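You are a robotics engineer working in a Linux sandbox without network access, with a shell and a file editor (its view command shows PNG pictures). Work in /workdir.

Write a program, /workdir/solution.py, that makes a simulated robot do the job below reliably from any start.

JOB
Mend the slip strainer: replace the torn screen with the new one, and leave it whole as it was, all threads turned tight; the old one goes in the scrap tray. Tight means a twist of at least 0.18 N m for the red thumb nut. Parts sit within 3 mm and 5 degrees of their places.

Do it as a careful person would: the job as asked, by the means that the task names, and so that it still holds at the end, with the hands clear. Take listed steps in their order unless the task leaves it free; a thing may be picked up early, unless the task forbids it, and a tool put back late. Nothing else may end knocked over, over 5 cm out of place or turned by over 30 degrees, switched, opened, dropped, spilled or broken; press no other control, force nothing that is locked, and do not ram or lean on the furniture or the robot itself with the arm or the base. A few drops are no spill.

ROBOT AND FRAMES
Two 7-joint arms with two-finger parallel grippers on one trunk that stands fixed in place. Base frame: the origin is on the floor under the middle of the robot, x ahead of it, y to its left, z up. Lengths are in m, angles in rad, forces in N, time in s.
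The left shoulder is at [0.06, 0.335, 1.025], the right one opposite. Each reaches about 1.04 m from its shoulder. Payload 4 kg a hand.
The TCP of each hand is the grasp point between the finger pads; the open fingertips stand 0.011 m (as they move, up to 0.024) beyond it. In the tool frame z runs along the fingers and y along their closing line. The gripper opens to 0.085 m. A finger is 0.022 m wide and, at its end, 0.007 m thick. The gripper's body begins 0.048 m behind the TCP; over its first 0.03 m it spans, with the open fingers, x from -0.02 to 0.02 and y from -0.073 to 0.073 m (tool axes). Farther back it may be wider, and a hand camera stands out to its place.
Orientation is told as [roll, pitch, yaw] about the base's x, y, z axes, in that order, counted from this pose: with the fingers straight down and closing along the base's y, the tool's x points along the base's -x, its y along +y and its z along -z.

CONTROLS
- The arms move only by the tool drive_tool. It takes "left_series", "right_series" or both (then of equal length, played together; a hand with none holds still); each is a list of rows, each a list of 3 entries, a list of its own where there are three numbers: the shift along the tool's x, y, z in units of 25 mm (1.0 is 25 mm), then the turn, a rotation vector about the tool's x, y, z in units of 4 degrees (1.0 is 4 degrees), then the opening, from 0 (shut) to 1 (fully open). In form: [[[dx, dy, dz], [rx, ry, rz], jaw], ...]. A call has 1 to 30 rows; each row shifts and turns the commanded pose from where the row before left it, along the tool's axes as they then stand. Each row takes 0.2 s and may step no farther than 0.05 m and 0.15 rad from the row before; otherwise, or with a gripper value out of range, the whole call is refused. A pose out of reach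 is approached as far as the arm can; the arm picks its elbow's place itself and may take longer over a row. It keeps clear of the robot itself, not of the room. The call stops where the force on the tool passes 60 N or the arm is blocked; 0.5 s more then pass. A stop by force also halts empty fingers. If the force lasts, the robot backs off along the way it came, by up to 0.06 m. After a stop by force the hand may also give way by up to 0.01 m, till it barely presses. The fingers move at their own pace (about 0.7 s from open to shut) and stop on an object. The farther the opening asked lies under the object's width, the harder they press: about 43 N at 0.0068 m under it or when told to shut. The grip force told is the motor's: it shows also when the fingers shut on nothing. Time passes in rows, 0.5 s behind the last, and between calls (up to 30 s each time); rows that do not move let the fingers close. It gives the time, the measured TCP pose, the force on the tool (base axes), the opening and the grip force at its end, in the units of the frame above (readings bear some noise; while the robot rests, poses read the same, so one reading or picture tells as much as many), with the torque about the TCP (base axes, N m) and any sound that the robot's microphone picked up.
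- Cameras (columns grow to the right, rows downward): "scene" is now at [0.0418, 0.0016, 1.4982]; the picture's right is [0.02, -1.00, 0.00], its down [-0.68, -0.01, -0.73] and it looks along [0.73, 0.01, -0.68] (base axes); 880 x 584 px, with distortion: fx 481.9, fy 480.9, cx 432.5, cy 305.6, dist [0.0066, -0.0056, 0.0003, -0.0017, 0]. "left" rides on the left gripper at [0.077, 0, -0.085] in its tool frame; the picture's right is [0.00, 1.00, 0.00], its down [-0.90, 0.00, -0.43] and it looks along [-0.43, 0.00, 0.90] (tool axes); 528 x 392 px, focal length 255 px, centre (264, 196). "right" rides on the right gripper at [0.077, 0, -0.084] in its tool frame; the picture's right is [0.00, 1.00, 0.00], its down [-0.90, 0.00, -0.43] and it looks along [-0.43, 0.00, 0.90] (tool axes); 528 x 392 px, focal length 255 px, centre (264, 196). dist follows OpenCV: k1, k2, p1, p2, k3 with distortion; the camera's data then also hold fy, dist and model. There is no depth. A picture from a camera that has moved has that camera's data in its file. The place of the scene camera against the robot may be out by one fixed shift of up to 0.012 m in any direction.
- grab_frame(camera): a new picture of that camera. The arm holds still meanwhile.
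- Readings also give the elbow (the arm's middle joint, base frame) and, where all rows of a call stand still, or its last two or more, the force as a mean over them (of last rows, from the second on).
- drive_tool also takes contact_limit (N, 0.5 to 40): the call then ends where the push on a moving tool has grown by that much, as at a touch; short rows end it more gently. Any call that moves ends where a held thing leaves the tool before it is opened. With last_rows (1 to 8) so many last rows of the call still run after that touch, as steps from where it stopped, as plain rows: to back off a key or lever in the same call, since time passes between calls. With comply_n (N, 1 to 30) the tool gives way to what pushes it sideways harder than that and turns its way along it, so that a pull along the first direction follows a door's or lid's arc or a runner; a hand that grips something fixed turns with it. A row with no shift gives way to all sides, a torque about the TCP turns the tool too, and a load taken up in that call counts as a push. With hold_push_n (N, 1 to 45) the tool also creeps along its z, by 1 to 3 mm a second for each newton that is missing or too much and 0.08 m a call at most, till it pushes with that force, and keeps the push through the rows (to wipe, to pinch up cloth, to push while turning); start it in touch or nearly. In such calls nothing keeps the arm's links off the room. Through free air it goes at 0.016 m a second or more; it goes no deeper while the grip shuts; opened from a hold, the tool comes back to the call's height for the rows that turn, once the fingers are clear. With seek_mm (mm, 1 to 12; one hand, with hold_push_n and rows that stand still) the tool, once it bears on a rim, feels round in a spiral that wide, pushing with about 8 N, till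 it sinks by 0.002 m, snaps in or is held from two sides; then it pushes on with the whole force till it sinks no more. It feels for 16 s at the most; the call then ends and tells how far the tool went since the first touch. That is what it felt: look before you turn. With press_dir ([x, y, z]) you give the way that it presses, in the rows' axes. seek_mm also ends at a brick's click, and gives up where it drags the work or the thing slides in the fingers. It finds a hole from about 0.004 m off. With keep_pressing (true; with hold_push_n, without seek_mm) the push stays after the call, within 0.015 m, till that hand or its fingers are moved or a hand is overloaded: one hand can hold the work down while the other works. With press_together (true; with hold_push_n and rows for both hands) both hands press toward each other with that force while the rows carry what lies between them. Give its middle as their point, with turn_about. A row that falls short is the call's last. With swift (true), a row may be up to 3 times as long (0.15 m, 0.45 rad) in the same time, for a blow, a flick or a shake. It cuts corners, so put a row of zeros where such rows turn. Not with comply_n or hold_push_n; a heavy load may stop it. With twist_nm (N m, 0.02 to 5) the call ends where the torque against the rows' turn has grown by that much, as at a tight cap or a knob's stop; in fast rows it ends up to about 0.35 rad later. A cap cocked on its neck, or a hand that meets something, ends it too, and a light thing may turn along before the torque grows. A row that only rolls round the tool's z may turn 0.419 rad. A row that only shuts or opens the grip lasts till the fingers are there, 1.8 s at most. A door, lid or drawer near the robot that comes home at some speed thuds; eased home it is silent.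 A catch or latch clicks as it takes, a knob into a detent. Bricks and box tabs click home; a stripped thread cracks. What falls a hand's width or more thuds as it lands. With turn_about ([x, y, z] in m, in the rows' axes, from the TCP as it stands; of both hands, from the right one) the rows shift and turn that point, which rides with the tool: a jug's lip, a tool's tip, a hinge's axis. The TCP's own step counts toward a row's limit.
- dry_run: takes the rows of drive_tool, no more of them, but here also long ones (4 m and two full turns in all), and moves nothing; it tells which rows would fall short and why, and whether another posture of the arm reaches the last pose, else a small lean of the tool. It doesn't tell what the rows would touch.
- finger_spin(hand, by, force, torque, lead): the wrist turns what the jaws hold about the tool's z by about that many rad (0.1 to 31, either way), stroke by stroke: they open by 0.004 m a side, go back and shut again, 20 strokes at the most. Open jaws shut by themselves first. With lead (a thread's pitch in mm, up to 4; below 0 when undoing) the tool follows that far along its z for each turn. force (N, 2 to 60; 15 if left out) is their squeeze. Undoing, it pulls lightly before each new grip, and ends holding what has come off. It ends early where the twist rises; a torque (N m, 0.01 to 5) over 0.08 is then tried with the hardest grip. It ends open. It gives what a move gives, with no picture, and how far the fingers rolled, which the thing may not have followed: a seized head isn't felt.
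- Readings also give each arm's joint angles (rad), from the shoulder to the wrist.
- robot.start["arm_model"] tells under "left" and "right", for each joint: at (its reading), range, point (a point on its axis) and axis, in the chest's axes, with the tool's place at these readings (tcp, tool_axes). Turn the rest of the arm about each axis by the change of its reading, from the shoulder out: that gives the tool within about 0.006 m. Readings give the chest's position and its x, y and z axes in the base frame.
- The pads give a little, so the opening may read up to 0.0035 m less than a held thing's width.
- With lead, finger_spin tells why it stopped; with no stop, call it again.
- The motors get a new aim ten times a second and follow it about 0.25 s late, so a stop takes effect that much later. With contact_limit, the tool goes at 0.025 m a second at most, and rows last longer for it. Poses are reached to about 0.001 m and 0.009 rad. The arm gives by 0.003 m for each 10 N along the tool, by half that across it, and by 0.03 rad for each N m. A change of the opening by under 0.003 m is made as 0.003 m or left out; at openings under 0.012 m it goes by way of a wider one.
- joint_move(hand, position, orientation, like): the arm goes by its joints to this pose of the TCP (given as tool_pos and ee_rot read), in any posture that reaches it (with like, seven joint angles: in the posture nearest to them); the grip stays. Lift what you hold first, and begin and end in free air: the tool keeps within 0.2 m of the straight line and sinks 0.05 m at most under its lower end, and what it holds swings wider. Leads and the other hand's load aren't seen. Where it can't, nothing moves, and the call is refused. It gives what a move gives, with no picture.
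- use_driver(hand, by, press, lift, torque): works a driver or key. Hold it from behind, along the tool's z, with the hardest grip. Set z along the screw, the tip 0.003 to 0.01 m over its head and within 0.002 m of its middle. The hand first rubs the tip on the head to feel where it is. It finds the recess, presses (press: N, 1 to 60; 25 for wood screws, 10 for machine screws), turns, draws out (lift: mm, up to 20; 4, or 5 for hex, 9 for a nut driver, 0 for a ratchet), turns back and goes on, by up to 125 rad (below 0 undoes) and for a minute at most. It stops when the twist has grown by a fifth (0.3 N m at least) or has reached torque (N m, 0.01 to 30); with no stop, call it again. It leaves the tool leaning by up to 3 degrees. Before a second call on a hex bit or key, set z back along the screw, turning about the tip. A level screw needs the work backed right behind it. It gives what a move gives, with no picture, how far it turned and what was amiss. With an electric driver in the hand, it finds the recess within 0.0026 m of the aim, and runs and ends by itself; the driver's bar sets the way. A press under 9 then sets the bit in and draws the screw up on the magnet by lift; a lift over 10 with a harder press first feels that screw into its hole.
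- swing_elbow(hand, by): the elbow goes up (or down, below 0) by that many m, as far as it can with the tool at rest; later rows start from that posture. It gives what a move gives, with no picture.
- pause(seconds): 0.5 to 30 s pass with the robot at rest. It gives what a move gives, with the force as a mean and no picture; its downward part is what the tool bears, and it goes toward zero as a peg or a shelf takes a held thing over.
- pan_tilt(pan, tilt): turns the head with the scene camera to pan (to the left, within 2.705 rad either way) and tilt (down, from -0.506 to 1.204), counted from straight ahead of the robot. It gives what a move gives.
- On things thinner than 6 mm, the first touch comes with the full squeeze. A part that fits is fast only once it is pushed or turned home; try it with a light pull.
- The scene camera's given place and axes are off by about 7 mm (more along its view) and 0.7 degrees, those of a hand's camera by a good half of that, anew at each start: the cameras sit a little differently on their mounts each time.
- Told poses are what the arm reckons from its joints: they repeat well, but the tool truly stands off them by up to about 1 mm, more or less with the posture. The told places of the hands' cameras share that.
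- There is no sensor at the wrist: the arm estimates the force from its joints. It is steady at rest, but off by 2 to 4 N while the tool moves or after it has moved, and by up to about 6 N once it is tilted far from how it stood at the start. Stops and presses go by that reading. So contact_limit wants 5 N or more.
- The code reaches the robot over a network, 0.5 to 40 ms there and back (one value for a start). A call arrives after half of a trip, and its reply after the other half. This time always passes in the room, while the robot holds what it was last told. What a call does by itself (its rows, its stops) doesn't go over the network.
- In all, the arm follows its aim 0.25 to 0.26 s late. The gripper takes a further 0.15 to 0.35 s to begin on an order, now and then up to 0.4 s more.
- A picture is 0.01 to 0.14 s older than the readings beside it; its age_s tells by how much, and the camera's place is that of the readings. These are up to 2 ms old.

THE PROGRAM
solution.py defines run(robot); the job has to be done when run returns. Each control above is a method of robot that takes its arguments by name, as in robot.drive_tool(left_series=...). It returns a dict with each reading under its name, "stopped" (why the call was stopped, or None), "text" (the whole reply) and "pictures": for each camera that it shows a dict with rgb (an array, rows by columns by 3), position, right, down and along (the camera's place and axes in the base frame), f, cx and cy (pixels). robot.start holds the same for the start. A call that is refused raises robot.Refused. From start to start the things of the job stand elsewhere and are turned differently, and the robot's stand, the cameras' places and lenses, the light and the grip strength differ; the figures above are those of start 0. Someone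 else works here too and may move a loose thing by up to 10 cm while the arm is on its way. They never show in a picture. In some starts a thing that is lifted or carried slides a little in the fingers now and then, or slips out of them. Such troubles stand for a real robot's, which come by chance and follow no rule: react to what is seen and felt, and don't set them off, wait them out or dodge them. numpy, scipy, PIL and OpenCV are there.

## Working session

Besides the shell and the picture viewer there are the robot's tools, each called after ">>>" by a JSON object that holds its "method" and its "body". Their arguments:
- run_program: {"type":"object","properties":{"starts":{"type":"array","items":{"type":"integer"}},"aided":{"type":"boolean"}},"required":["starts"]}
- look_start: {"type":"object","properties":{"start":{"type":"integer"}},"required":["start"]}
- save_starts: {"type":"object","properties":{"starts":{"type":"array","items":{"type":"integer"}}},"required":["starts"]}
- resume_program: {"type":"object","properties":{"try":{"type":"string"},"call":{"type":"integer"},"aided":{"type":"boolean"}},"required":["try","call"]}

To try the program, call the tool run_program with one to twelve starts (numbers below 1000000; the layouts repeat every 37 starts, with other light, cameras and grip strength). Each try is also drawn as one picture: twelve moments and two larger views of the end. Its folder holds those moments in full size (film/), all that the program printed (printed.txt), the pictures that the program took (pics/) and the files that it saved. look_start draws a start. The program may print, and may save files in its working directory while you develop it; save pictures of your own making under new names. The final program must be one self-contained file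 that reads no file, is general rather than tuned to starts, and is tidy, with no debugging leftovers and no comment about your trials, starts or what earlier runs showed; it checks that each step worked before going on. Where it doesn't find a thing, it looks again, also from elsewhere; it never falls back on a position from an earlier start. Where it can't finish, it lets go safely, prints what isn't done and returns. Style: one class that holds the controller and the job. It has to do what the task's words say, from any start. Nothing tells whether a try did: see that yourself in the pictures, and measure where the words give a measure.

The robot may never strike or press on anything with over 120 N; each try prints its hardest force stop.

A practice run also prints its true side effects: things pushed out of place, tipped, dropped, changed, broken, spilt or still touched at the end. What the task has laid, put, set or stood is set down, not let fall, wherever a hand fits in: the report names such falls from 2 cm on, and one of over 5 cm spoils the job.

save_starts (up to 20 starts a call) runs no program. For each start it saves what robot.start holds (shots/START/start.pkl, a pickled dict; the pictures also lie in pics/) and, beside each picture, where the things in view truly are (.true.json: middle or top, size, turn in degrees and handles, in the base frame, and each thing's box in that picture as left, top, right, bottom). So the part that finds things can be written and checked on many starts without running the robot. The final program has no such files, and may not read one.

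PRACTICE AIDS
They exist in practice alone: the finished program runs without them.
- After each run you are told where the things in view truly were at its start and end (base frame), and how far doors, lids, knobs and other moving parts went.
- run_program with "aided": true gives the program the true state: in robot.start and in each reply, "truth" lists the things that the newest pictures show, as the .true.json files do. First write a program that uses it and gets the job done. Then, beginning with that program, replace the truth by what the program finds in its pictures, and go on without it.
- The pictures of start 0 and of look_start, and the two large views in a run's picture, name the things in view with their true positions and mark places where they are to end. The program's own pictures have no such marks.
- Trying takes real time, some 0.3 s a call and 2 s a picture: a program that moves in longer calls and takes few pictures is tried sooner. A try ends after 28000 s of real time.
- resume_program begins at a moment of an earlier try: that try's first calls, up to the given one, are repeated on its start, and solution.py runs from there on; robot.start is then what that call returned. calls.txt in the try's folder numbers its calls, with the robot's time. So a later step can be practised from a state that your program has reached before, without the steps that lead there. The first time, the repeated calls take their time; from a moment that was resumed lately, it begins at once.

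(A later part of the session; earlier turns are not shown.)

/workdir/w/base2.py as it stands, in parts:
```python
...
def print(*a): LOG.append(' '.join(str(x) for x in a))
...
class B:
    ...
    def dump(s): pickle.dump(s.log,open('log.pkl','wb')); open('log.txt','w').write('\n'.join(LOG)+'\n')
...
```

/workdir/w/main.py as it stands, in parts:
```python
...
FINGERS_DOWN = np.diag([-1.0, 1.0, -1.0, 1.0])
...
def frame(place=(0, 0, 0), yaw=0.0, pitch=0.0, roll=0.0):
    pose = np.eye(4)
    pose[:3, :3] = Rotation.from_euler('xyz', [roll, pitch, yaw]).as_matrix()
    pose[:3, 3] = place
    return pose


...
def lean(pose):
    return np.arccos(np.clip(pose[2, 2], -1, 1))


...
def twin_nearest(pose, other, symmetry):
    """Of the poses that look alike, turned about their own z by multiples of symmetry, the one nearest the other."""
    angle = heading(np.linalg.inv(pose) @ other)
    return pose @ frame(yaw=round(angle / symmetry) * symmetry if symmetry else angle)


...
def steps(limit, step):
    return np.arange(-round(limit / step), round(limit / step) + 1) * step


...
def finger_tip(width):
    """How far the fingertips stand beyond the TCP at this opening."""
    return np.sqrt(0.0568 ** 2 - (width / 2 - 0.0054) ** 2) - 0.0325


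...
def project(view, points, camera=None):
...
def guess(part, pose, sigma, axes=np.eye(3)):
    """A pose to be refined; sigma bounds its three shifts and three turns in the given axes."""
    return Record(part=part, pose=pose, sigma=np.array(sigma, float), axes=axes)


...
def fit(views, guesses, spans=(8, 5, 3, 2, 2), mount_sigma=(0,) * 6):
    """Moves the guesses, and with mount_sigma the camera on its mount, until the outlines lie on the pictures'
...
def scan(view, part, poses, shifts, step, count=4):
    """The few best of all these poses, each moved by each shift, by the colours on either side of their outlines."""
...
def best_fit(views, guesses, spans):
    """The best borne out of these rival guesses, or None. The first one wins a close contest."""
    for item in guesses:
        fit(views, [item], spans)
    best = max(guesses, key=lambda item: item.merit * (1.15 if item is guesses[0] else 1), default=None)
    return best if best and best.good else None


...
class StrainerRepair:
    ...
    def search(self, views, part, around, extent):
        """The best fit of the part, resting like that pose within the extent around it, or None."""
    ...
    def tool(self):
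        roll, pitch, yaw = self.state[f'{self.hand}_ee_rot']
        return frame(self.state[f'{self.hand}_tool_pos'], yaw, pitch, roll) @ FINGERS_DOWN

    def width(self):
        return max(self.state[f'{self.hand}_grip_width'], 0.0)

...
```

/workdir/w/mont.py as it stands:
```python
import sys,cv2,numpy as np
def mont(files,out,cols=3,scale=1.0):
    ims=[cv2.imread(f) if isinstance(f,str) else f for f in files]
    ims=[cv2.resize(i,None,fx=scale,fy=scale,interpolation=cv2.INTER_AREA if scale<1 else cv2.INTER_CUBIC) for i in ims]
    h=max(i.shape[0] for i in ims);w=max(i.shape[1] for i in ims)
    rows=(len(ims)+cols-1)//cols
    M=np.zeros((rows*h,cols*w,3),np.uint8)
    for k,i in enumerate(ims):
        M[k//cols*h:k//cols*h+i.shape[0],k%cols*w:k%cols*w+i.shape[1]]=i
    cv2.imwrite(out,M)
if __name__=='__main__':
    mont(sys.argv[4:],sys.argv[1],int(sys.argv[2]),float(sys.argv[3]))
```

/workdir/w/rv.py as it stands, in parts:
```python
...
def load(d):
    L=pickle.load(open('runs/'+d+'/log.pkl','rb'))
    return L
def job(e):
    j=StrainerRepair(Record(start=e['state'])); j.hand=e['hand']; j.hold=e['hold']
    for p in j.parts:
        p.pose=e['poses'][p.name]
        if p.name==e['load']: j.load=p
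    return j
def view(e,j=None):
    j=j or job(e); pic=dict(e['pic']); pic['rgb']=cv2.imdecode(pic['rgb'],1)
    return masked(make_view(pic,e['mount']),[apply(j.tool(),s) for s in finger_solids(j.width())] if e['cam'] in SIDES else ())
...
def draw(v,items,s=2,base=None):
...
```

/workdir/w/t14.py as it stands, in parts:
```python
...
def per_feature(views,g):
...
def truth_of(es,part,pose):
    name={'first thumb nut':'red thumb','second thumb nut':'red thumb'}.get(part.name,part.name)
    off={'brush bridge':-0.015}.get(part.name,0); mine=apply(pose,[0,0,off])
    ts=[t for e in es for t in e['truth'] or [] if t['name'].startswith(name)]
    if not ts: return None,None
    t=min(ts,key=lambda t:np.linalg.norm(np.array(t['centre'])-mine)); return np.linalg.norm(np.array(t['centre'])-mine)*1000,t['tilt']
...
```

```bash
cd /workdir; cat w/t14.py; cat w/rv.py; cat w/t48.py; ls w/*.py | tr '\n' ' '
```

```text
import glob,time
from rv import *
def cases(pat):
    for d in [x[:-8] for x in sorted(glob.glob('runs/'+pat+'/log.pkl'))]:
        L=load(d[5:])
        for k,e in enumerate(L):
            if 'examine' in e: yield d[5:],k,L,e
def per_feature(views,g):
    out=[]
    for line in g.part.features:
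        f=t=0
        for v in views:
            p,n=outline(v,g.pose,line)
            if len(p):
                o,w=find_edges(v,project(v,apply(g.pose,p)),n,line.colour,2); f+=(w*(abs(o)<1.3)).sum(); t+=len(p)
        out.append('%.2f'%(f/t) if t else '-')
    return ' '.join(out)
def truth_of(es,part,pose):
    name={'first thumb nut':'red thumb','second thumb nut':'red thumb'}.get(part.name,part.name)
    off={'brush bridge':-0.015}.get(part.name,0); mine=apply(pose,[0,0,off])
    ts=[t for e in es for t in e['truth'] or [] if t['name'].startswith(name)]
    if not ts: return None,None
    t=min(ts,key=lambda t:np.linalg.norm(np.array(t['centre'])-mine)); return np.linalg.norm(np.array(t['centre'])-mine)*1000,t['tilt']
if __name__=='__main__':
  ims=[]; only=[int(a) for a in sys.argv[2:]]
  for n,(d,k,L,e) in enumerate(cases(sys.argv[1])):
    if only and n not in only: continue
    x=e['examine']; j=job(e); part=next(p for p in j.parts if p.name==x['part']); es=L[k-x['count']+1:k+1]; views=[view(a) for a in es]
    g=j.recognise(views,part,x['place'],x['extent'])
    if g:
        err,tilt=truth_of(es,part,g.pose)
        print(n,d,k,part.name[:6],x['extent'],'seen %.2f agr %.2f lean %.0f | err %s tilt %s |'%(g.seen,g.agreement,np.degrees(lean(g.pose)),err and round(err,1),tilt),per_feature(views,g)[:30])
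    else: print(n,d,k,part.name[:6],x['extent'],'none')
    if only: ims+=[draw(v,[(part,g.pose)] if g else [],1) for v in views]
  if ims: mont(ims,'w/a.png',3)
import sys,pickle,cv2,numpy as np
sys.path.insert(0,'w')
import main as M
from main import *
from mont import mont
np.set_printoptions(suppress=True,precision=4,linewidth=200)
def load(d):
    L=pickle.load(open('runs/'+d+'/log.pkl','rb'))
    return L
def job(e):
    j=StrainerRepair(Record(start=e['state'])); j.hand=e['hand']; j.hold=e['hold']
    for p in j.parts:
        p.pose=e['poses'][p.name]
        if p.name==e['load']: j.load=p
    return j
def view(e,j=None):
    j=j or job(e); pic=dict(e['pic']); pic['rgb']=cv2.imdecode(pic['rgb'],1)
    return masked(make_view(pic,e['mount']),[apply(j.tool(),s) for s in finger_solids(j.width())] if e['cam'] in SIDES else ())
def tpose(e,part):
    name={'first thumb nut':'red thumb','second thumb nut':'red thumb','scrap tray':'mend scrap'}.get(part.name,part.name)
    off={'brush bridge':-0.015,'strainer stand':0.071,'scrap tray':0.004}.get(part.name,0)
    ts=[t for t in e['truth'] or [] if t['name'].startswith(name)]
    if not ts: return None
    t=min(ts,key=lambda t:np.linalg.norm(np.array(t.get('centre',t.get('top')))-part.pose[:3,3]))
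    return frame(np.array(t.get('centre',t.get('top')))-off*UP,np.radians(t['yaw']))
def draw(v,items,s=2,base=None):
    im=cv2.resize(np.ascontiguousarray((v.image if base is None else base)[...,::-1]).astype(np.uint8),None,fx=s,fy=s,interpolation=cv2.INTER_CUBIC)
    for part,pose in items:
        if pose is None: continue
        for line in part.features:
            pts,nr=outline(v,pose,line)
            if not len(pts): continue
            px=project(v,apply(pose,pts)); off,w=find_edges(v,px,nr,line.colour,2); hit=w*(abs(off)<1.3); cl=sample(v.clear,px)
            for p,h,c in zip(px,hit,cl):
                cv2.circle(im,(int((p[0]+.5)*s),int((p[1]+.5)*s)),1,(0,255,255) if h>.5 else (255,0,255) if c>.5 else (255,0,0),-1)
    return im
from t14 import *
import re
from multiprocessing import Pool
def one(d):
    L=load(d); t=open('runs/'+d+'/log.txt').read(); out=[]
    for n,m in enumerate(re.finditer(r'has come off.*?pic (\d+)',t,re.S)):
        if n>1: break
        e=L[int(m[1])]; j=job(e); j.ceiling=pickle.load(open('runs/'+d+'/map.pkl','rb'))['ceiling']
        p=j.load
        if p is None: continue
        p.pose=e['after'][p.name]; j.hold=np.linalg.inv(j.tool())@p.pose
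        j.mounted=[j.torn,j.bridge]+[x for x in j.nuts if x is not p and x.pose[2,3]>0.85]
        inside=cv2.distanceTransform(footprint(CELLS[j.bare_table()]),cv2.DIST_L2,5)*CELL
        true=j.turn_to; row=[d,n]
        for f in (lambda g: turn(g,j.tool()),true):
            j.turn_to=f; t0=time.process_time(); g=j.choose_goal(p,'table',False); dt=time.process_time()-t0
            j.turn_to=true
            tool=g@np.linalg.inv(j.hold)
            row.append((true(tool),inside[cell_of(g[:3,3])],np.linalg.norm((g-p.pose)[:2,3]),j.strain(j.hand,tool,p.lift,j.terrain(p),gripper_points(p.opening))-0.3*wrist_wind(j.hand,tool)**2,dt))
        out.append(row)
    return out
if __name__=='__main__':
    ds=[x[5:-8] for pat in sys.argv[1:] for x in sorted(glob.glob('runs/'+pat+'/log.pkl'))]
    with Pool(2) as p: R=sum(p.map(one,ds,1),[])
    for r in R: print(r[0],r[1],' | '.join('turn %.1f edge %.3f dist %.2f strain %.1f'%x[:4] for x in r[2:]))
    print(np.mean([r[2] for r in R],axis=0),np.mean([r[3] for r in R],axis=0))
w/base0.py w/base1.py w/base2.py w/data.py w/drops.py w/dv.py w/e.py w/e1.py w/e2.py w/e3.py w/ed.py w/exp1.py w/exp2.py w/exp3.py w/exp4.py w/exp5.py w/exp6.py w/exp7.py w/exp8.py w/hook.py w/ik.py w/main.py w/main_new.py w/main_v1.py w/main_v10.py w/main_v11.py w/main_v12.py w/main_v2.py w/main_v3.py w/main_v4.py w/main_v5.py w/main_v6.py w/main_v7.py w/main_v8.py w/main_v9.py w/mont.py w/rv.py w/seeks.py w/sum.py w/t1.py w/t10.py w/t11.py w/t12.py w/t13.py w/t14.py w/t15.py w/t16.py w/t17.py w/t18.py w/t19.py w/t2.py w/t20.py w/t21.py w/t22.py w/t23.py w/t24.py w/t25.py w/t26.py w/t27.py w/t28.py w/t29.py w/t3.py w/t30.py w/t31.py w/t32.py w/t33.py w/t34.py w/t35.py w/t36.py w/t37.py w/t38.py w/t39.py w/t4.py w/t40.py w/t41.py w/t42.py w/t43.py w/t44.py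 w/t45.py w/t46.py w/t47.py w/t48.py w/t5.py w/t6.py w/t7.py w/t8.py w/t9.py w/vis.py 
```

```bash
cd /workdir; sed -n 336,390p w/main.py; nproc
```

```text
    cross = np.vstack([circle(radius, -0.043, 4) for radius in (0.024, 0.039)])
    marks = [('grey', strip, 1.0), ('grey', strip * [1, 2.4, 1], -0.7), ('wood', cross, 0.6),
             ('black', circle(0.007, 0.017, 4), 0.4), ('black', circle(0.022, 0.017, 4), -0.3)]
    halves = [frame(yaw=yaw) for yaw in (0, np.pi)]
    sites = [site(frame(-0.003 * UP) @ half, 0.021, 1.1) for half in halves]
    for end, half in product(halves, halves):
        sites += [site(end @ frame([0, 0.031, -0.046], np.pi / 2, 0.75 * np.pi) @ half, 0.009, 1.2),
                  site(end @ frame([0.06, 0, -0.005], np.pi / 2, roll=np.pi / 2) @ half, 0.013, 1.8, 3.0)]
    return make_part('brush bridge', features, [slab, knob, brush, brush[:, [1, 0, 2]]], foot=0.056,
                     marks=marks, least=(0.14, 0.7, 0.36), sites=sites, pitches=(-0.3, 0.0, 0.25, 0.45, 0.6),
                     width=(0.005, 0.034), opening=0.047, lift=0.085, hover=0.06, entry=0.034)


def make_nut(name):
    top, underside, collar = circle(0.0148, 0.008, 8), circle(0.0148, -0.0026, 8), circle(0.008, -0.008, 16)
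    features = [feature('solid', 'red', top, underside), feature('solid', None, top, facing=1),
                feature('solid', 'darker', circle(0.00415, 0.008, 8), facing=1),
                feature('solid', 'yellow', prism(collar, -0.0035), facing=-1),
                feature('solid', 'darker', circle(0.0047, -0.008, 8), facing=-1)]
    marks = [('red', prism(circle(0.012, 0.006, 8), -0.001), 1.0), ('red', circle(0.022, 0.003, 8), -1.3),
             ('yellow', circle(0.006, -0.008, 4), 0.3)]
    sites = [site(frame(yaw=k * np.pi / 12), 0.006, 2 * np.pi, 3.0 * (k % 3 > 0)) for k in range(24)]
    return make_part(name, features, [np.vstack([top, underside, collar])], foot=0.008, symmetry=np.pi / 4, marks=marks,
                     least=(0.33, 0.89, 0.58), sites=sites, pitches=(-0.4, 0.0, 0.3, 0.55, 0.8), width=(0.022, 0.034),
                     opening=0.045, lift=0.02, hover=0.03, entry=0.013, tight=False)


def assembly(stand, parts):
    """The stand with these parts on their seats, as one thing to look for."""
    features = stand.features + [feature(item.kind, item.colour, *[apply(part.seat, loop) for loop in item.loops])
                                 for part in parts for item in part.features[:1]]
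    return make_part('strainer', features, stand.solids)


# Pictures

def colour_maps(rgb):
    """For each material, how much each pixel looks like it. The table serves as the white balance."""
    image = cv2.GaussianBlur(rgb.astype(np.float32), (0, 0), 0.7)
    log = np.log(image + 8)
    chroma = np.dstack([log[..., 0] - log[..., 1], log[..., 2] - log[..., 1]])
    light = image.max(axis=2)
    cast, level = np.array([0.0, -0.03]), 160.0
    for radius in (0.16, 0.1, 0.06):
        table = (np.linalg.norm(chroma - TABLE_CHROMA - cast, axis=2) < radius) & (light > 70)
        if table.sum() > 2000:
            cast, level = np.median(chroma[table], axis=0) - TABLE_CHROMA, float(np.median(light[table]))
    a, b = np.moveaxis(chroma - cast.astype(np.float32), 2, 0)
    hue, strength, lit = np.degrees(np.arctan2(b, a)), np.hypot(a, b), ramp(light, 15, 30)
    vivid = ramp(strength - 0.2 * ramp(light / level, 0.9, 0.45), 0.33, 0.45)

    def near(middle, spread):
        return ramp(np.abs((hue - middle + 180) % 360 - 180), spread + 8, spread) * lit

    return {'red': near(-14, 20) * ramp(strength, 0.3, 0.6),
2
```

```bash
cd /workdir; sed -n 660,880p w/main.py
```

```text
def cheapest(plans):
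    return min(filter(None, plans), key=lambda plan: plan.cost, default=None)


def cell_of(points):
    index = np.round((points[..., :2] - CELLS[0, 0]) / CELL).astype(int)
    return tuple(np.moveaxis(np.clip(index, 0, np.array(CELLS.shape[:2]) - 1), -1, 0))


def footprint(corners):
    mask = np.zeros(CELLS.shape[:2], np.uint8)
    cv2.fillConvexPoly(mask, cv2.convexHull(np.stack(cell_of(corners)[::-1], axis=1).astype(np.int32)), 1)
    return mask


def widened(layer, radius):
    size = 2 * round(radius / CELL) + 1
    return cv2.dilate(layer, cv2.getStructuringElement(cv2.MORPH_ELLIPSE, (size, size)))


class StrainerRepair:
    """The controller and the job. InterruptedError ends one step, RuntimeError the whole job."""

    def __init__(self, robot):
        self.robot = robot
        self.state = dict(robot.start)
        self.opening = {hand: FULL_OPENING for hand in SIDES}
        self.mounts = {camera: np.eye(4) for camera in MOUNT_SIGMA}
        self.hand = None
        self.load, self.hold = None, None
        self.tried = []
        self.ceiling = np.full(CELLS.shape[:2], TALLEST_STRANGER, np.float32)
        self.stand, self.tray, self.bridge = make_stand(), make_tray(), make_bridge()
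        self.torn, self.new = make_screen('torn screen', 'yellow'), make_screen('new screen', 'green')
        self.nuts = [make_nut('first thumb nut'), make_nut('second thumb nut')]
        self.parts = [self.stand, self.tray, self.bridge, self.torn, self.new] + self.nuts
        self.torn.seat = self.new.seat = frame(SCREEN_SEAT * UP)
        self.bridge.seat = frame(BRIDGE_SEAT * UP)
        for nut, x in zip(self.nuts, (-STUD_SPAN, STUD_SPAN)):
            nut.seat = frame([x, 0, NUT_SEAT])
        self.mounted = [self.torn, self.bridge] + self.nuts

    # The job

    def run(self):
        """Does the job and checks it. Whatever ends it early, the load is set down and the hands go clear."""
        try:
            self.survey()
            for _ in range(2):
                self.work()
                self.inspect()
                if not self.undone():
                    print('The strainer is mended and the torn screen lies in the scrap tray.')
                    break
            else:
                raise RuntimeError('the parts do not stay in their places')
        except Exception as trouble:
            print(f'Stopped: {trouble}. Not done: {"; ".join(self.undone() or ["the final check"])}.')
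        self.withdraw()

    def undone(self):
        """The parts of the job that are still open, in words."""
        scrapped = self.torn not in self.mounted and self.has_arrived(self.torn, 'tray')
        fitted = self.new in self.mounted
        checks = [('torn screen into the scrap tray', scrapped), ('new screen into the strainer', fitted),
                  ('brush bridge back on', fitted and self.bridge in self.mounted)]
        return [task for task, done in checks + [(f'{nut.name} tight', nut.tight) for nut in self.nuts] if not done]

    def work(self):
        """Takes step after step until none is left. After a mishap the part is first looked for anew."""
        lost = None
        for _ in range(MOST_STEPS):
            try:
                if lost:
                    self.find(lost)
                step, lost = self.next_step(), None
                if step is None:
                    return
                self.advance(*step)
            except InterruptedError as trouble:
                print(f'Trying again: {trouble}.')
                lost = lost or (None if self.load else step[0])
        raise RuntimeError('too many steps have failed')

    def next_step(self):
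        """The part that is due as things stand, and whether it goes to its 'seat', the 'tray' or the 'table'.
        The strainer is opened, topmost part first, while the torn screen or a fallen nut is in it."""
        if self.load:
            return self.load, 'table'
        fallen_in = any(np.linalg.norm((nut.pose - self.stand.pose)[:2, 3]) < 0.05 for nut in self.nuts)
        covers = [part for part in self.nuts + [self.bridge] if not self.has_arrived(part, 'table')]
        if covers and (fallen_in or self.torn in self.mounted):
            return max(covers, key=lambda part: part.pose[2, 3]), 'table'
        if not self.has_arrived(self.torn, 'tray'):
            return self.torn, 'tray'
        for part in [self.new, self.bridge] + self.nuts[::-1]:
            if part not in self.mounted or (part in self.nuts and not part.tight):
                return part, 'seat'
        return None

    def advance(self, part, destination):
        """Takes one step with a part toward its destination. A nut that binds on its way down comes off again."""
        if part in self.nuts and part in self.mounted:
            if destination == 'seat' and self.run_down(part):
                part.tight = self.tighten(part)
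                return
            self.unscrew(part)
            destination = 'table'
        elif part is not self.load:
            destination = self.pick(part, destination)
        if self.place(part, destination) == 'seat' and self.has_arrived(part, 'seat'):
            self.mounted.append(part)

    def survey(self):
        """Finds the parts, calibrates the three cameras on the strainer and maps the table."""
        for hand in SIDES:
            self.use(hand)
            self.unwind_shoulder()
        self.park()
        strainer = assembly(self.stand, self.mounted)
        for pan, tilt in ((0.08, 0.82), (-0.3, 0.82), (0.45, 0.82), (0.08, 0.6)):
            self.call('pan_tilt', pan=pan, tilt=tilt)
            overview = self.look('scene')
            if found := self.search([overview], strainer, frame([0.68, 0.05, TABLE]), (0.24, 0.45)):
                break
        else:
            raise RuntimeError('the strainer is nowhere to be seen')
        self.move_stand(found.pose)
        views = [view for hand in SIDES for view in self.calibrate(hand, strainer)]
        self.align(overview)
        for view in views + [overview]:
            self.chart(view)
        for part in (self.tray, self.new):
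            if found := self.search([overview], part, frame([0.7, 0, TABLE + part.foot]), (0.26, 0.55)):
                part.pose = found.pose
            else:
                self.find(part)
        for part in self.parts:
            self.ceiling[widened(footprint(apply(part.pose, np.vstack(part.solids))), 0.015) > 0] = 0

    def inspect(self):
        """Looks the tray and the finished strainer over."""
        for part in [self.torn, self.tray] + self.mounted:
            if not self.look_at(part):
                self.find(part)
        for part in self.mounted:
            if distance(part.pose, self.stand.pose @ part.seat) > 0.004:
                raise RuntimeError(f'the {part.name} is not in its place')

    def withdraw(self):
        """Sets down whatever is still held, on a bare spot or else where it is, and takes the hand away."""
        def let_go():
            self.move(at_height(self.tool(), TABLE), pace=0.005, contact_limit=6)
            self.release(self.load)

        for action in (lambda: self.load and self.place(self.load, 'table'), lambda: self.load and let_go(), self.park):
            try:
                action()
            except (RuntimeError, InterruptedError, self.robot.Refused) as trouble:
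                print(f'While withdrawing: {trouble}.')

    # Threads

    def unscrew(self, nut):
        """Spins the nut up its stud until it comes off in the fingers."""
        nut.tight = False
        for _ in range(6):
            self.straddle(nut)
            if 'come off' in self.spin(-1, 30, LOOSENING_TORQUE)[0]:
                self.grip(0.0)
                self.take_over(nut, FINGERS_DOWN @ frame(-0.019 * UP))
                return
        raise InterruptedError(f'the {nut.name} does not come off')

    def run_down(self, nut):
        """Spins the nut down lightly until it binds. Returns whether it then lies on the bridge."""
        bound = False
        for _ in range(7):
            self.straddle(nut)
            if bound:
                return nut.pose[2, 3] < TABLE + NUT_SEAT + 0.002
            bound = 'twist' in self.spin(1, 25, RUNNING_TORQUE)[0]
        return False

    def tighten(self, nut):
        """Turns the nut on until a fresh grip meets the tightening torque at once. Returns whether it did."""
        for turns in range(5):
            stop, rolled = self.spin(1, 25, TIGHTENING_TORQUE)
            self.straddle(nut)
            if turns and 'torque asked' in stop and rolled < 1.0:
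                return nut.pose[2, 3] < TABLE + NUT_SEAT + 0.002
        return False

    def spinning_pose(self, nut):
        """The hand upright over the nut's stud, its fingertips just short of the nut's underside."""
        seat = apply(self.stand.pose, nut.seat[:3, 3])
        place = np.array([*(seat[:2] + nut.pose[:2, 3]) / 2, np.clip(nut.pose[2, 3], seat[2], seat[2] + 0.01) + 0.018])
        return hand_pose(place, middle_yaw(self.hand, place))

    def straddle(self, nut):
        """Centres the open fingers of the nearer hand on a nut that is on its stud, with the wrist unwound."""
        for _ in range(5):
            self.use(self.nearer_hand(nut.pose[:3, 3], 0.01))
            goal = self.spinning_pose(nut)
            around = distance(goal, self.tool()) < 0.008
            if around:
                self.opening[self.hand] = nut.opening
                self.move(goal, unwind=True)
            else:
                self.travel(shifted(goal, nut.hover * UP), nut.opening)
            self.sight_on_stud(nut)
            if distance(goal, self.spinning_pose(nut)) < (0.006 if around else 0.02):
                goal = self.spinning_pose(nut)
                self.move(at_height(goal, self.tool()[2, 3]), exact=True)
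                self.lower(goal)
                if around:
                    return
        raise InterruptedError(f'the {nut.name} does not stay where it was seen')
```

```bash
cd /workdir; cat > w/t49.py <<'EOF'
from t14 import *
L=load('037_start1132')
ims=[]
h0=L[74]['hold']
for k in (74,75,76,78,81,85,88,89):
    e=L[k]; j=job(e); p=j.load; tool=j.tool(); v=view(e,j)
    sigma=[0.005,0.001,0.005,0.03,0.15,0.3]
    row=[]
    for name,pose in (('orig',tool@h0),('logged',e['after'][p.name])):
        g=guess(p,pose,sigma,tool[:3,:3]); fit([v],[g],(3,2,2))
        print(k,name,'seen %.2f agr %.2f merit %.2f'%(g.seen,g.agreement,g.merit),'rel lean %.0f'%np.degrees(lean(np.linalg.inv(tool)@g.pose@FINGERS_DOWN)),per_feature([v],g))
        c=project(v,g.pose[:3,3]).astype(int)
        im=draw(v,[(p,g.pose)],4)[(c[1]-45)*4:(c[1]+45)*4,(c[0]-45)*4:(c[0]+45)*4]
        ims.append(im)
mont(ims[:12],'w/a.png',4)
EOF
python3 w/t49.py
```

```text
74 orig seen 0.53 agr 0.99 merit 0.52 rel lean 2 0.51 0.43 1.00 - -
74 logged seen 0.53 agr 0.99 merit 0.52 rel lean 1 0.50 0.43 1.00 - -
75 orig seen 0.50 agr 0.99 merit 0.49 rel lean 2 0.54 0.33 0.94 - -
75 logged seen 0.55 agr 0.99 merit 0.54 rel lean 37 0.58 0.62 0.18 - -
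76 orig seen 0.57 agr 0.99 merit 0.55 rel lean 1 0.55 0.48 0.92 - -
76 logged seen 0.55 agr 0.99 merit 0.54 rel lean 37 0.57 0.62 0.24 - -
78 orig seen 0.53 agr 0.98 merit 0.51 rel lean 1 0.53 0.43 0.92 - -
78 logged seen 0.53 agr 0.99 merit 0.52 rel lean 37 0.55 0.59 0.27 - -
81 orig seen 0.56 agr 0.99 merit 0.55 rel lean 0 0.55 0.47 0.92 - -
81 logged seen 0.55 agr 0.99 merit 0.53 rel lean 38 0.56 0.62 0.23 - -
85 orig seen 0.58 agr 0.99 merit 0.56 rel lean 1 0.52 0.58 0.80 - -
85 logged seen 0.45 agr 0.99 merit 0.44 rel lean 38 0.43 0.51 0.31 - -
88 orig seen 0.12 agr 0.63 merit 0.05 rel lean 1 0.00 0.30 0.00 - -
88 logged seen 0.46 agr 0.99 merit 0.45 rel lean 38 0.49 0.52 0.08 - -
89 orig seen 0.13 agr 0.65 merit 0.05 rel lean 1 0.00 0.31 0.00 - -
89 logged seen 0.50 agr 0.99 merit 0.49 rel lean 37 0.54 0.55 0.12 - -
```

View /workdir/w/a.png

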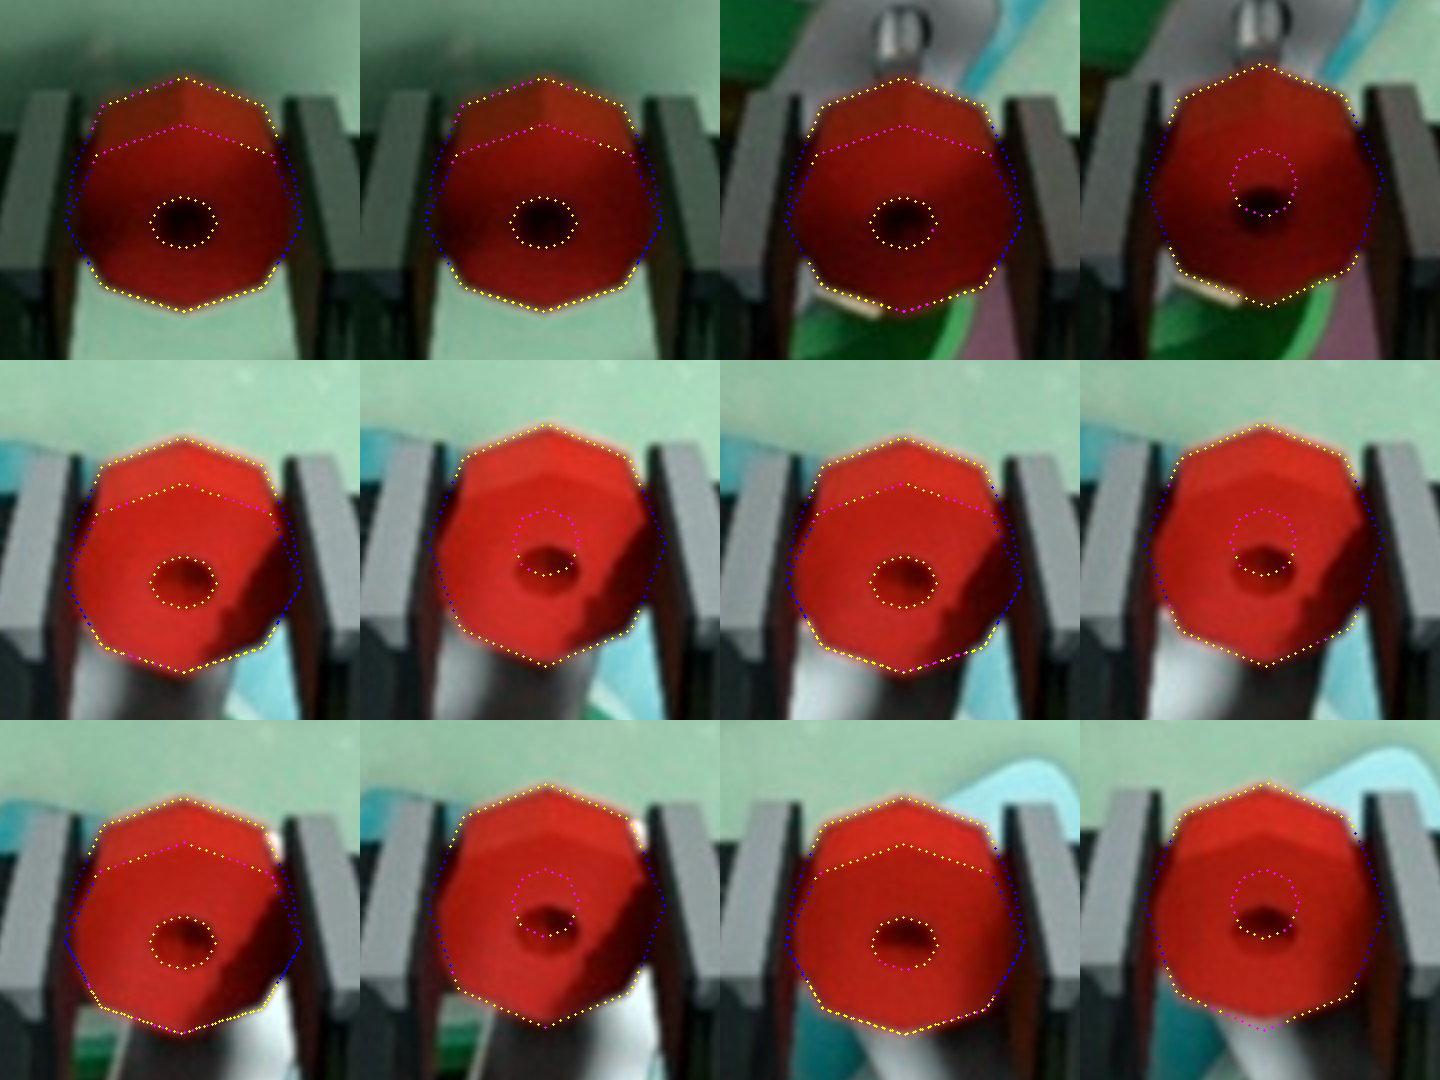

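```bash
cd /workdir; cat > w/t50.py <<'EOF'
import re,glob,collections
tot=collections.Counter(); bad=[]
for f in sorted(glob.glob('runs/*/log.txt')):
    part=None; pic=None
    for line in open(f):
        m=re.search(r'> (?:place|pick) (first thumb nut|second thumb nut|brush bridge|torn screen|new screen)',line)
        if m: part=m[1]
        m=re.search(r'\(pic (\d+)\)',line)
        if m: pic=int(m[1])
        m=re.search(r'= watch_load \[.* l([\d.]+)\] ERR (\[.*\]) yaw (\S+) tilt (\d+)',line)
        if m:
            k=part.split()[-1]; tot[k]+=1
            if abs(float(m[1])-int(m[4]))>7: bad.append((f[5:-8],pic,k,m[1],m[4],m[2]))
print(tot); print(collections.Counter(b[2] for b in bad))
last=None
for b in bad:
    if int(b[0][:3])>=20: print(*b)
EOF
python3 w/t50.py
```

```text
Counter({'nut': 3091, 'bridge': 1595, 'screen': 1018})
Counter({'nut': 112, 'bridge': 32})
020_start1002 42 bridge 103.5 82 [-0.2, 0.7, -19.8]
020_start1002 43 bridge 127.1 103 [-5.2, -5.9, -19.7]
020_start1002 44 bridge 58.7 45 [-1.0, 7.0, -8.6]
020_start1002 45 bridge 131.2 111 [-4.2, -4.3, -10.9]
020_start1002 46 bridge 130.9 111 [-3.9, -4.8, -12.0]
020_start1002 47 bridge 131.2 111 [-4.3, -4.8, -12.0]
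020_start1002 48 bridge 56.5 45 [-0.7, 6.3, -7.9]
020_start1002 49 bridge 133.8 114 [-3.9, -3.3, -6.5]
020_start1002 50 bridge 133.0 114 [-3.3, -4.0, -7.7]
020_start1002 51 bridge 125.0 114 [-3.3, -3.1, -10.4]
020_start1002 52 bridge 59.4 50 [-1.0, 6.0, -7.8]
020_start1002 53 bridge 134.7 114 [-3.5, -2.2, -5.6]
020_start1002 54 bridge 134.7 114 [-3.8, -2.1, -5.3]
020_start1002 55 bridge 134.6 114 [-3.6, -2.6, -6.2]
020_start1002 56 bridge 54.8 46 [-1.7, 5.7, -6.6]
020_start1002 57 bridge 133.9 115 [-3.6, -2.3, -2.5]
020_start1002 58 bridge 133.7 115 [-3.0, -1.4, -2.2]
020_start1002 59 bridge 122.8 115 [-4.2, -1.9, -10.1]
020_start1002 136 nut 25.1 1 [-2.6, -3.6, -4.9]
020_start1032 53 nut 43.5 156 [5.5, -2.7, -6.9]
020_start1032 54 nut 2.1 157 [0.2, 0.3, -3.9]
020_start1032 55 nut 3.5 157 [-0.6, 0.4, -3.5]
020_start1032 56 nut 3.0 161 [-1.0, 0.3, -3.1]
020_start1032 57 nut 0.8 164 [-0.1, -0.3, -6.6]
020_start1032 103 bridge 124.6 117 [0.9, -4.9, 5.0]
020_start1032 141 nut 1.6 180 [-0.0, 2.5, -2.5]
022_start1036 90 nut 0.2 63 [-1.3, 3.2, 3.0]
022_start1036 91 nut 0.1 63 [-0.1, 4.1, 3.1]
022_start1036 92 nut 1.8 63 [0.0, 2.4, -0.3]
022_start1036 93 nut 0.2 61 [-0.4, 3.1, -1.5]
022_start1036 94 nut 2.0 61 [-0.5, 4.3, -1.6]
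022_start1037 57 nut 2.7 27 [-8.1, 5.8, 6.2]
024_start1051 70 nut 27.4 1 [-3.3, -3.1, -7.4]
027_start1065 93 nut 11.4 1 [-1.9, -0.1, -4.8]
027_start1066 88 nut 11.9 0 [-3.2, 0.5, -5.6]
027_start1069 86 nut 16.1 1 [-4.0, -0.2, -6.8]
030_start1075 104 bridge 62.7 28 [1.8, -0.4, -22.1]
030_start1075 106 bridge 48.0 32 [-2.6, -8.5, 8.0]
030_start1075 107 bridge 98.1 32 [2.9, 6.8, -12.0]
030_start1075 108 bridge 143.3 77 [-1.6, -3.3, -13.1]
030_start1075 109 bridge 68.0 9 [1.3, 12.0, -8.1]
030_start1075 110 bridge 138.5 81 [-1.7, -4.3, -16.0]
030_start1078 97 bridge 98.3 90 [-1.3, 0.5, -0.1]
031_start1075 41 bridge 60.3 51 [-0.9, 4.0, 3.9]
031_start1086 42 bridge 39.6 29 [-4.4, -4.5, 3.0]
032_start1088 55 nut 73.0 89 [-2.0, -7.3, -7.6]
032_start1088 56 nut 114.2 167 [-0.4, -2.3, -12.3]
032_start1088 57 nut 114.0 167 [-0.9, -2.6, -13.2]
032_start1088 58 nut 29.6 107 [-2.6, -28.6, 18.9]
032_start1088 59 nut 109.4 168 [13.8, -20.0, -24.8]
032_start1088 60 nut 109.3 168 [14.0, -19.5, -24.9]
032_start1088 61 nut 47.7 126 [-7.4, -32.7, 8.7]
032_start1088 62 nut 109.6 168 [14.4, -19.4, -26.0]
032_start1088 63 nut 109.6 168 [14.3, -19.8, -25.4]
032_start1088 64 nut 47.6 125 [-6.8, -33.5, 8.8]
032_start1088 65 nut 109.6 169 [13.6, -19.4, -25.9]
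032_start1088 66 nut 109.6 169 [13.8, -19.9, -25.1]
032_start1088 67 nut 47.6 125 [-7.7, -33.0, 8.8]
032_start1088 68 nut 109.6 170 [14.0, -19.2, -25.0]
032_start1088 69 nut 109.6 170 [13.6, -20.2, -25.1]
032_start1088 70 nut 47.8 124 [-7.6, -33.4, 8.4]
032_start1088 71 nut 109.7 170 [14.3, -19.9, -25.5]
032_start1088 72 nut 109.7 170 [13.9, -19.7, -25.0]
032_start1088 73 nut 109.7 170 [13.4, -19.8, -25.0]
032_start1088 74 nut 109.4 171 [13.3, -20.3, -25.0]
032_start1088 75 nut 47.6 124 [-7.1, -33.0, 9.6]
032_start1088 76 nut 109.9 171 [13.4, -19.6, -25.1]
032_start1088 77 nut 109.3 171 [13.8, -20.6, -25.4]
032_start1088 78 nut 47.6 123 [-8.1, -32.9, 8.8]
032_start1088 79 nut 109.3 172 [13.7, -20.7, -24.8]
032_start1088 80 nut 109.7 172 [13.6, -20.1, -24.7]
032_start1088 81 nut 47.8 122 [-7.3, -32.6, 8.8]
032_start1088 82 nut 109.7 173 [13.8, -19.7, -24.7]
032_start1088 83 nut 109.4 173 [13.6, -20.0, -24.5]
032_start1088 84 nut 47.6 122 [-7.4, -32.1, 9.2]
032_start1088 85 nut 109.5 174 [13.6, -20.1, -25.1]
032_start1088 86 nut 109.7 174 [13.8, -20.0, -25.1]
032_start1088 87 nut 47.9 121 [-7.8, -32.6, 9.6]
035_start1121 48 nut 97.9 90 [-1.9, -0.0, 0.2]
035_start1121 95 nut 111.7 136 [2.5, -1.3, 1.2]
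035_start1121 96 nut 55.4 80 [1.1, 1.7, 3.3]
035_start1121 97 nut 37.0 25 [-2.1, -1.5, -1.7]
035_start1121 98 nut 36.1 24 [-2.1, -2.5, -2.0]
035_start1121 99 nut 35.6 24 [-2.3, -2.2, -2.3]
035_start1121 100 nut 0.8 39 [-0.2, -1.6, -2.7]
035_start1121 101 nut 0.9 39 [0.1, -1.5, -2.8]
035_start1121 102 nut 1.0 39 [-0.5, -1.8, -2.4]
035_start1121 103 nut 2.2 39 [-0.5, -1.6, -2.3]
037_start1124 18 nut 31.3 20 [4.1, -1.8, -3.7]
037_start1132 75 nut 37.3 1 [0.1, 1.2, -1.6]
037_start1132 76 nut 0.4 36 [0.6, 0.5, -0.7]
037_start1132 77 nut 0.2 37 [0.6, 0.1, -1.0]
037_start1132 78 nut 0.2 37 [0.9, -0.1, -1.0]
037_start1132 79 nut 0.3 37 [0.3, 0.5, -1.3]
037_start1132 80 nut 1.1 37 [1.0, 0.7, -0.2]
037_start1132 81 nut 1.6 37 [0.3, 0.5, -0.1]
037_start1132 82 nut 1.3 38 [1.5, -0.1, -0.8]
037_start1132 83 nut 0.2 38 [0.7, -0.3, 0.6]
037_start1132 84 nut 0.7 38 [1.4, 0.9, 0.9]
037_start1132 85 nut 0.6 38 [1.2, 0.6, 0.4]
037_start1132 86 nut 1.6 37 [0.8, 0.0, -0.1]
037_start1132 87 nut 1.8 37 [0.9, -0.0, -0.6]
037_start1132 88 nut 37.2 0 [-0.0, 1.5, -0.9]
037_start1132 89 nut 37.3 0 [-0.3, 1.5, -1.6]
037_start1132 90 nut 37.5 0 [-0.2, 1.7, -1.8]
037_start1132 91 nut 37.8 0 [-0.2, 0.8, -1.3]
037_start1132 92 nut 38.0 0 [-0.4, 0.8, -0.8]
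037_start1132 93 nut 38.3 0 [-0.7, 0.9, -0.8]
037_start1132 94 nut 38.3 0 [-0.6, 1.1, -1.4]
037_start1132 95 nut 39.0 0 [-0.5, 0.9, -0.9]
037_start1132 96 nut 38.9 0 [-0.7, 1.2, -0.9]
```

```bash
cd /workdir; cat > w/t51.py <<'EOF'
from t14 import *
import re
from multiprocessing import Pool
def sequences(d):
    seqs=[]; part=None; pic=None; cur=None
    for line in open('runs/'+d+'/log.txt'):
        m=re.search(r'> place (first thumb nut|second thumb nut|brush bridge|torn screen|new screen)',line)
        if m:
            part=m[1]; cur=[]; seqs.append(cur)
        m=re.search(r'\(pic (\d+)\)',line)
        if m: pic=int(m[1])
        m=re.search(r'= watch_load \[.* l([\d.]+)\] ERR (\[.*\]) yaw (\S+) tilt (\d+)',line)
        if m and 'nut' in part: cur.append((pic,float(m[1]),int(m[4])))
    return [s for s in seqs if s]
def watch(j,v,hold,times,count=4,hyst=1.2):
    part,tool=j.load,j.tool()
    model=Record(**{**vars(part),'features':part.features+times*[part.features[2],part.features[4]]})
    sigma=[0.005,0.001,0.005,0.03,0.15,0.3]
    expected=tool@hold
    pads=tool@frame([0,0,0.012])
    swings=[pads@frame(pitch=a)@np.linalg.inv(pads)@expected for a in steps(0.8,0.08)]
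    slides=np.stack(np.meshgrid(steps(0.015,0.003),[0.0],steps(0.015,0.003)),-1).reshape(-1,3)
    poses=[expected]+scan(v,part,swings,slides@tool[:3,:3].T,0.002,count)
    stayed,slid=(best_fit([v],[guess(model,p,sigma,tool[:3,:3]) for p in r],s) for r,s in (([expected],(3,2,2)),(poses,(14,10,7,5,3,2,2))))
    if slid and (slid.pose-tool)[:3,3]@tool[:3,2]>finger_tip(j.width())+0.007: slid=None
    found=slid if slid and (not stayed or slid.merit>hyst*stayed.merit) else stayed
    return (np.linalg.inv(tool)@twin_nearest(found.pose,expected,part.symmetry) if found else hold), found
VAR=eval(sys.argv[1]) if len(sys.argv)>1 and __name__=='__main__' else []
def one(d):
    seqs=sequences(d)
    if not seqs: return []
    L=load(d); out=[]; rng=np.random.default_rng(int(d[-3:]) if d[-3:].isdigit() else 0)
    for s in seqs:
        odd=any(abs(a-b)>7 or abs(np.degrees(lean(job(L[k]).tool()@FINGERS_DOWN))-b)>10 and b>10 for k,a,b in s) or len(s)>8
        if not odd and rng.random()>0.12: continue
        holds=[None]*len(VAR); hand=None
        for k,a,b in s[:14]:
            e=L[k]; j=job(e)
            if j.load is None: continue
            if e['hand']!=hand: holds=[e['hold']]*len(VAR); hand=e['hand']
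            v=view(e,j); row=[d,k,odd,b]
            for i,var in enumerate(VAR):
                holds[i],f=watch(j,v,holds[i],*var); pose=j.tool()@holds[i]
                err,tilt=truth_of([e],j.load,pose)
                row.append((round(np.degrees(lean(pose))-b),round(err,1),f is not None))
            out.append(row)
    return out
if __name__=='__main__':
    ds=[x[5:-8] for x in sorted(glob.glob('runs/*/log.pkl')) if int(x[5:8])>=20]
    with Pool(2) as p: R=sum(p.map(one,ds,1),[])
    pickle.dump(R,open('w/t51.pkl','wb'))
    for r in R:
        if any(abs(x[0])>7 for x in r[4:]): print(*r)
    for odd in (False,True):
        A=np.array([r[4:] for r in R if r[2]==odd],float)
        print(odd,len(A),'bad',(abs(A[:,:,0])>7).sum(0),'mean tilt',abs(A[:,:,0]).mean(0),'err med',np.median(A[:,:,1],0),'err90',np.percentile(A[:,:,1],90,axis=0),'found',A[:,:,2].mean(0))
EOF
time OMP_NUM_THREADS=1 python3 w/t51.py "[(0,),(2,),(4,)]"
```

```text
020_start1032 53 True 156 (-111, np.float64(8.7), True) (-128, np.float64(5.3), True) (-133, np.float64(4.4), False)
020_start1032 54 True 157 (-155, np.float64(4.3), True) (-146, np.float64(4.1), True) (-136, np.float64(1.6), True)
020_start1032 55 True 157 (-153, np.float64(4.3), True) (-146, np.float64(4.1), True) (-137, np.float64(4.3), True)
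020_start1032 56 True 161 (-159, np.float64(3.7), True) (-153, np.float64(3.5), True) (-144, np.float64(4.5), True)
020_start1032 57 True 164 (-161, np.float64(7.0), True) (-158, np.float64(6.1), True) (-153, np.float64(4.9), True)
020_start1032 141 True 180 (-178, np.float64(3.8), True) (-177, np.float64(4.2), True) (-177, np.float64(4.6), True)
020_start1032 155 True 180 (-3, np.float64(1.1), True) (-4, np.float64(0.9), True) (-8, np.float64(4.3), True)
020_start1032 156 True 180 (-3, np.float64(0.8), True) (-4, np.float64(0.8), True) (-8, np.float64(5.2), True)
022_start1036 42 True 34 (-19, np.float64(1.0), True) (-13, np.float64(3.3), True) (-13, np.float64(3.3), True)
022_start1036 90 True 63 (-63, np.float64(4.4), False) (-63, np.float64(4.4), False) (-9, np.float64(9.5), True)
022_start1036 91 True 63 (-63, np.float64(5.1), False) (-63, np.float64(5.1), False) (-5, np.float64(5.7), True)
022_start1036 92 True 63 (-61, np.float64(2.5), True) (-63, np.float64(4.7), False) (-6, np.float64(5.2), True)
022_start1036 93 True 61 (-60, np.float64(3.7), True) (-59, np.float64(4.1), False) (-5, np.float64(5.7), True)
022_start1036 94 True 61 (-60, np.float64(4.1), True) (-59, np.float64(4.3), False) (-5, np.float64(5.4), True)
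022_start1037 57 True 27 (0, np.float64(1.1), False) (-25, np.float64(4.9), True) (6, np.float64(1.3), True)
022_start1038 58 True 180 (-3, np.float64(0.7), True) (-4, np.float64(0.8), True) (-8, np.float64(6.9), True)
022_start1040 33 True 19 (-1, np.float64(2.3), True) (29, np.float64(2.1), True) (-2, np.float64(2.6), True)
022_start1040 93 True 62 (-15, np.float64(2.2), True) (-13, np.float64(1.6), True) (3, np.float64(2.3), True)
027_start1069 86 True 1 (0, np.float64(1.5), True) (11, np.float64(6.5), True) (11, np.float64(6.5), True)
032_start1088 56 True 167 (-30, np.float64(5.5), False) (-29, np.float64(5.6), False) (-30, np.float64(5.5), False)
032_start1088 57 True 167 (-30, np.float64(5.9), False) (-29, np.float64(6.2), False) (-30, np.float64(5.9), False)
032_start1088 58 True 107 (-50, np.float64(5.2), False) (-49, np.float64(5.2), False) (-50, np.float64(5.2), False)
032_start1088 59 True 168 (-31, np.float64(5.8), False) (-30, np.float64(5.9), False) (-31, np.float64(5.9), False)
032_start1088 60 True 168 (-31, np.float64(5.3), False) (-30, np.float64(5.4), False) (-32, np.float64(5.3), False)
032_start1088 61 True 126 (-51, np.float64(5.6), False) (-50, np.float64(5.8), False) (-51, np.float64(5.7), False)
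032_start1088 62 True 168 (-31, np.float64(5.7), False) (-30, np.float64(5.9), False) (-31, np.float64(5.7), False)
032_start1088 63 True 168 (-31, np.float64(5.9), False) (-30, np.float64(6.0), False) (-31, np.float64(5.9), False)
032_start1088 64 True 125 (-50, np.float64(5.8), False) (-49, np.float64(6.0), False) (-50, np.float64(5.9), False)
032_start1088 65 True 169 (-32, np.float64(5.5), False) (-31, np.float64(5.8), False) (-32, np.float64(5.6), False)
032_start1088 66 True 169 (-32, np.float64(5.8), False) (-31, np.float64(5.9), False) (-32, np.float64(5.8), False)
032_start1088 72 True 170 (-60, np.float64(34.7), False) (-60, np.float64(34.7), False) (-60, np.float64(34.7), False)
032_start1088 73 True 170 (-60, np.float64(34.6), False) (-60, np.float64(34.6), False) (-60, np.float64(34.6), False)
032_start1088 74 True 171 (-62, np.float64(34.9), False) (-62, np.float64(34.9), False) (-62, np.float64(34.9), False)
032_start1088 75 True 124 (-76, np.float64(35.1), False) (-76, np.float64(35.1), False) (-76, np.float64(35.1), False)
032_start1088 76 True 171 (-61, np.float64(34.5), False) (-61, np.float64(34.5), False) (-61, np.float64(34.5), False)
032_start1088 77 True 171 (-62, np.float64(35.5), False) (-62, np.float64(35.5), False) (-62, np.float64(35.5), False)
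032_start1088 78 True 123 (-75, np.float64(35.0), False) (-75, np.float64(35.0), False) (-75, np.float64(35.0), False)
032_start1088 79 True 172 (-63, np.float64(35.1), False) (-63, np.float64(35.1), False) (-63, np.float64(35.1), False)
032_start1088 80 True 172 (-62, np.float64(34.7), False) (-62, np.float64(34.7), False) (-62, np.float64(34.7), False)
032_start1088 81 True 122 (-74, np.float64(34.5), False) (-74, np.float64(34.5), False) (-74, np.float64(34.5), False)
032_start1088 82 True 173 (-63, np.float64(34.5), False) (-63, np.float64(34.5), False) (-63, np.float64(34.5), False)
032_start1088 83 True 173 (-64, np.float64(34.4), False) (-64, np.float64(34.4), False) (-64, np.float64(34.4), False)
032_start1088 84 True 122 (-74, np.float64(34.2), False) (-74, np.float64(34.2), False) (-74, np.float64(34.2), False)
032_start1088 85 True 174 (-65, np.float64(35.0), False) (-65, np.float64(35.0), False) (-65, np.float64(35.0), False)
032_start1089 43 True 180 (-3, np.float64(0.5), True) (-6, np.float64(2.7), True) (-9, np.float64(5.2), True)
032_start1094 161 False 1 (-1, np.float64(1.8), True) (-1, np.float64(1.8), True) (13, np.float64(2.6), True)
035_start1118 57 True 35 (89, np.float64(4.1), False) (94, np.float64(4.2), False) (95, np.float64(4.7), False)
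035_start1119 75 True 40 (88, np.float64(4.8), False) (90, np.float64(4.9), False) (94, np.float64(5.2), False)
035_start1119 128 True 53 (73, np.float64(7.0), False) (74, np.float64(7.6), False) (74, np.float64(7.5), False)
035_start1120 41 True 125 (1, np.float64(1.3), False) (-4, np.float64(2.1), True) (-8, np.float64(7.4), True)
035_start1120 60 True 0 (0, np.float64(1.1), True) (0, np.float64(1.1), True) (15, np.float64(5.3), True)
035_start1120 61 True 0 (1, np.float64(1.4), True) (1, np.float64(1.4), True) (15, np.float64(3.8), True)
035_start1120 62 True 1 (-1, np.float64(0.8), True) (-1, np.float64(0.8), True) (15, np.float64(3.0), True)
035_start1120 108 True 42 (-10, np.float64(4.8), True) (-11, np.float64(5.4), True) (-23, np.float64(7.5), True)
035_start1121 48 True 90 (8, np.float64(1.9), True) (8, np.float64(1.9), True) (8, np.float64(1.9), True)
035_start1121 52 True 6 (8, np.float64(3.2), False) (8, np.float64(3.2), False) (8, np.float64(3.2), False)
035_start1121 95 True 136 (-3, np.float64(2.3), False) (-21, np.float64(12.9), True) (-21, np.float64(12.9), True)
035_start1121 96 True 80 (-3, np.float64(2.6), False) (-22, np.float64(14.1), False) (-22, np.float64(14.1), False)
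035_start1121 97 True 25 (12, np.float64(3.4), True) (-6, np.float64(1.9), True) (-5, np.float64(2.3), True)
035_start1121 98 True 24 (13, np.float64(3.9), True) (-9, np.float64(1.9), True) (-5, np.float64(1.0), True)
035_start1121 99 True 24 (12, np.float64(3.9), True) (-10, np.float64(1.7), True) (-5, np.float64(0.7), True)
035_start1121 100 True 39 (-38, np.float64(3.4), True) (-2, np.float64(1.0), True) (-2, np.float64(1.3), True)
035_start1121 101 True 39 (-37, np.float64(3.2), True) (0, np.float64(1.0), True) (-1, np.float64(1.5), True)
035_start1121 102 True 39 (-37, np.float64(3.6), True) (1, np.float64(2.2), True) (1, np.float64(1.9), True)
035_start1121 103 True 39 (-37, np.float64(4.0), True) (2, np.float64(2.5), True) (0, np.float64(2.2), True)
035_start1122 73 True 163 (-4, np.float64(2.1), True) (-12, np.float64(4.9), True) (-12, np.float64(4.9), True)
037_start1124 18 True 20 (9, np.float64(5.8), True) (-3, np.float64(0.6), True) (-3, np.float64(0.7), True)
037_start1132 91 True 0 (38, np.float64(1.3), True) (0, np.float64(2.2), True) (0, np.float64(2.5), True)
037_start1132 92 True 0 (38, np.float64(1.0), True) (1, np.float64(1.2), True) (1, np.float64(1.2), True)
037_start1132 93 True 0 (38, np.float64(1.3), True) (1, np.float64(1.0), True) (1, np.float64(1.0), True)
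037_start1132 94 True 0 (38, np.float64(1.8), True) (1, np.float64(1.7), True) (1, np.float64(1.8), True)
037_start1132 95 True 0 (39, np.float64(1.2), True) (2, np.float64(1.2), True) (2, np.float64(1.2), True)
037_start1132 96 True 0 (38, np.float64(1.3), True) (2, np.float64(1.0), True) (2, np.float64(1.0), True)
False 230 bad [0 0 1] mean tilt [0.4652 0.5261 0.5435] err med [1.1 1.1 1.1] err90 [1.8 1.7 1.7] found [0.9957 1.     1.    ]
True 396 bad [58 52 51] mean tilt [9.2854 8.7399 8.3611] err med [1.8  1.8  1.85] err90 [4.35 5.15 5.9 ] found [0.8914 0.9066 0.9167]
real	2m56.068s
user	5m36.487s
sys	0m2.320s
```

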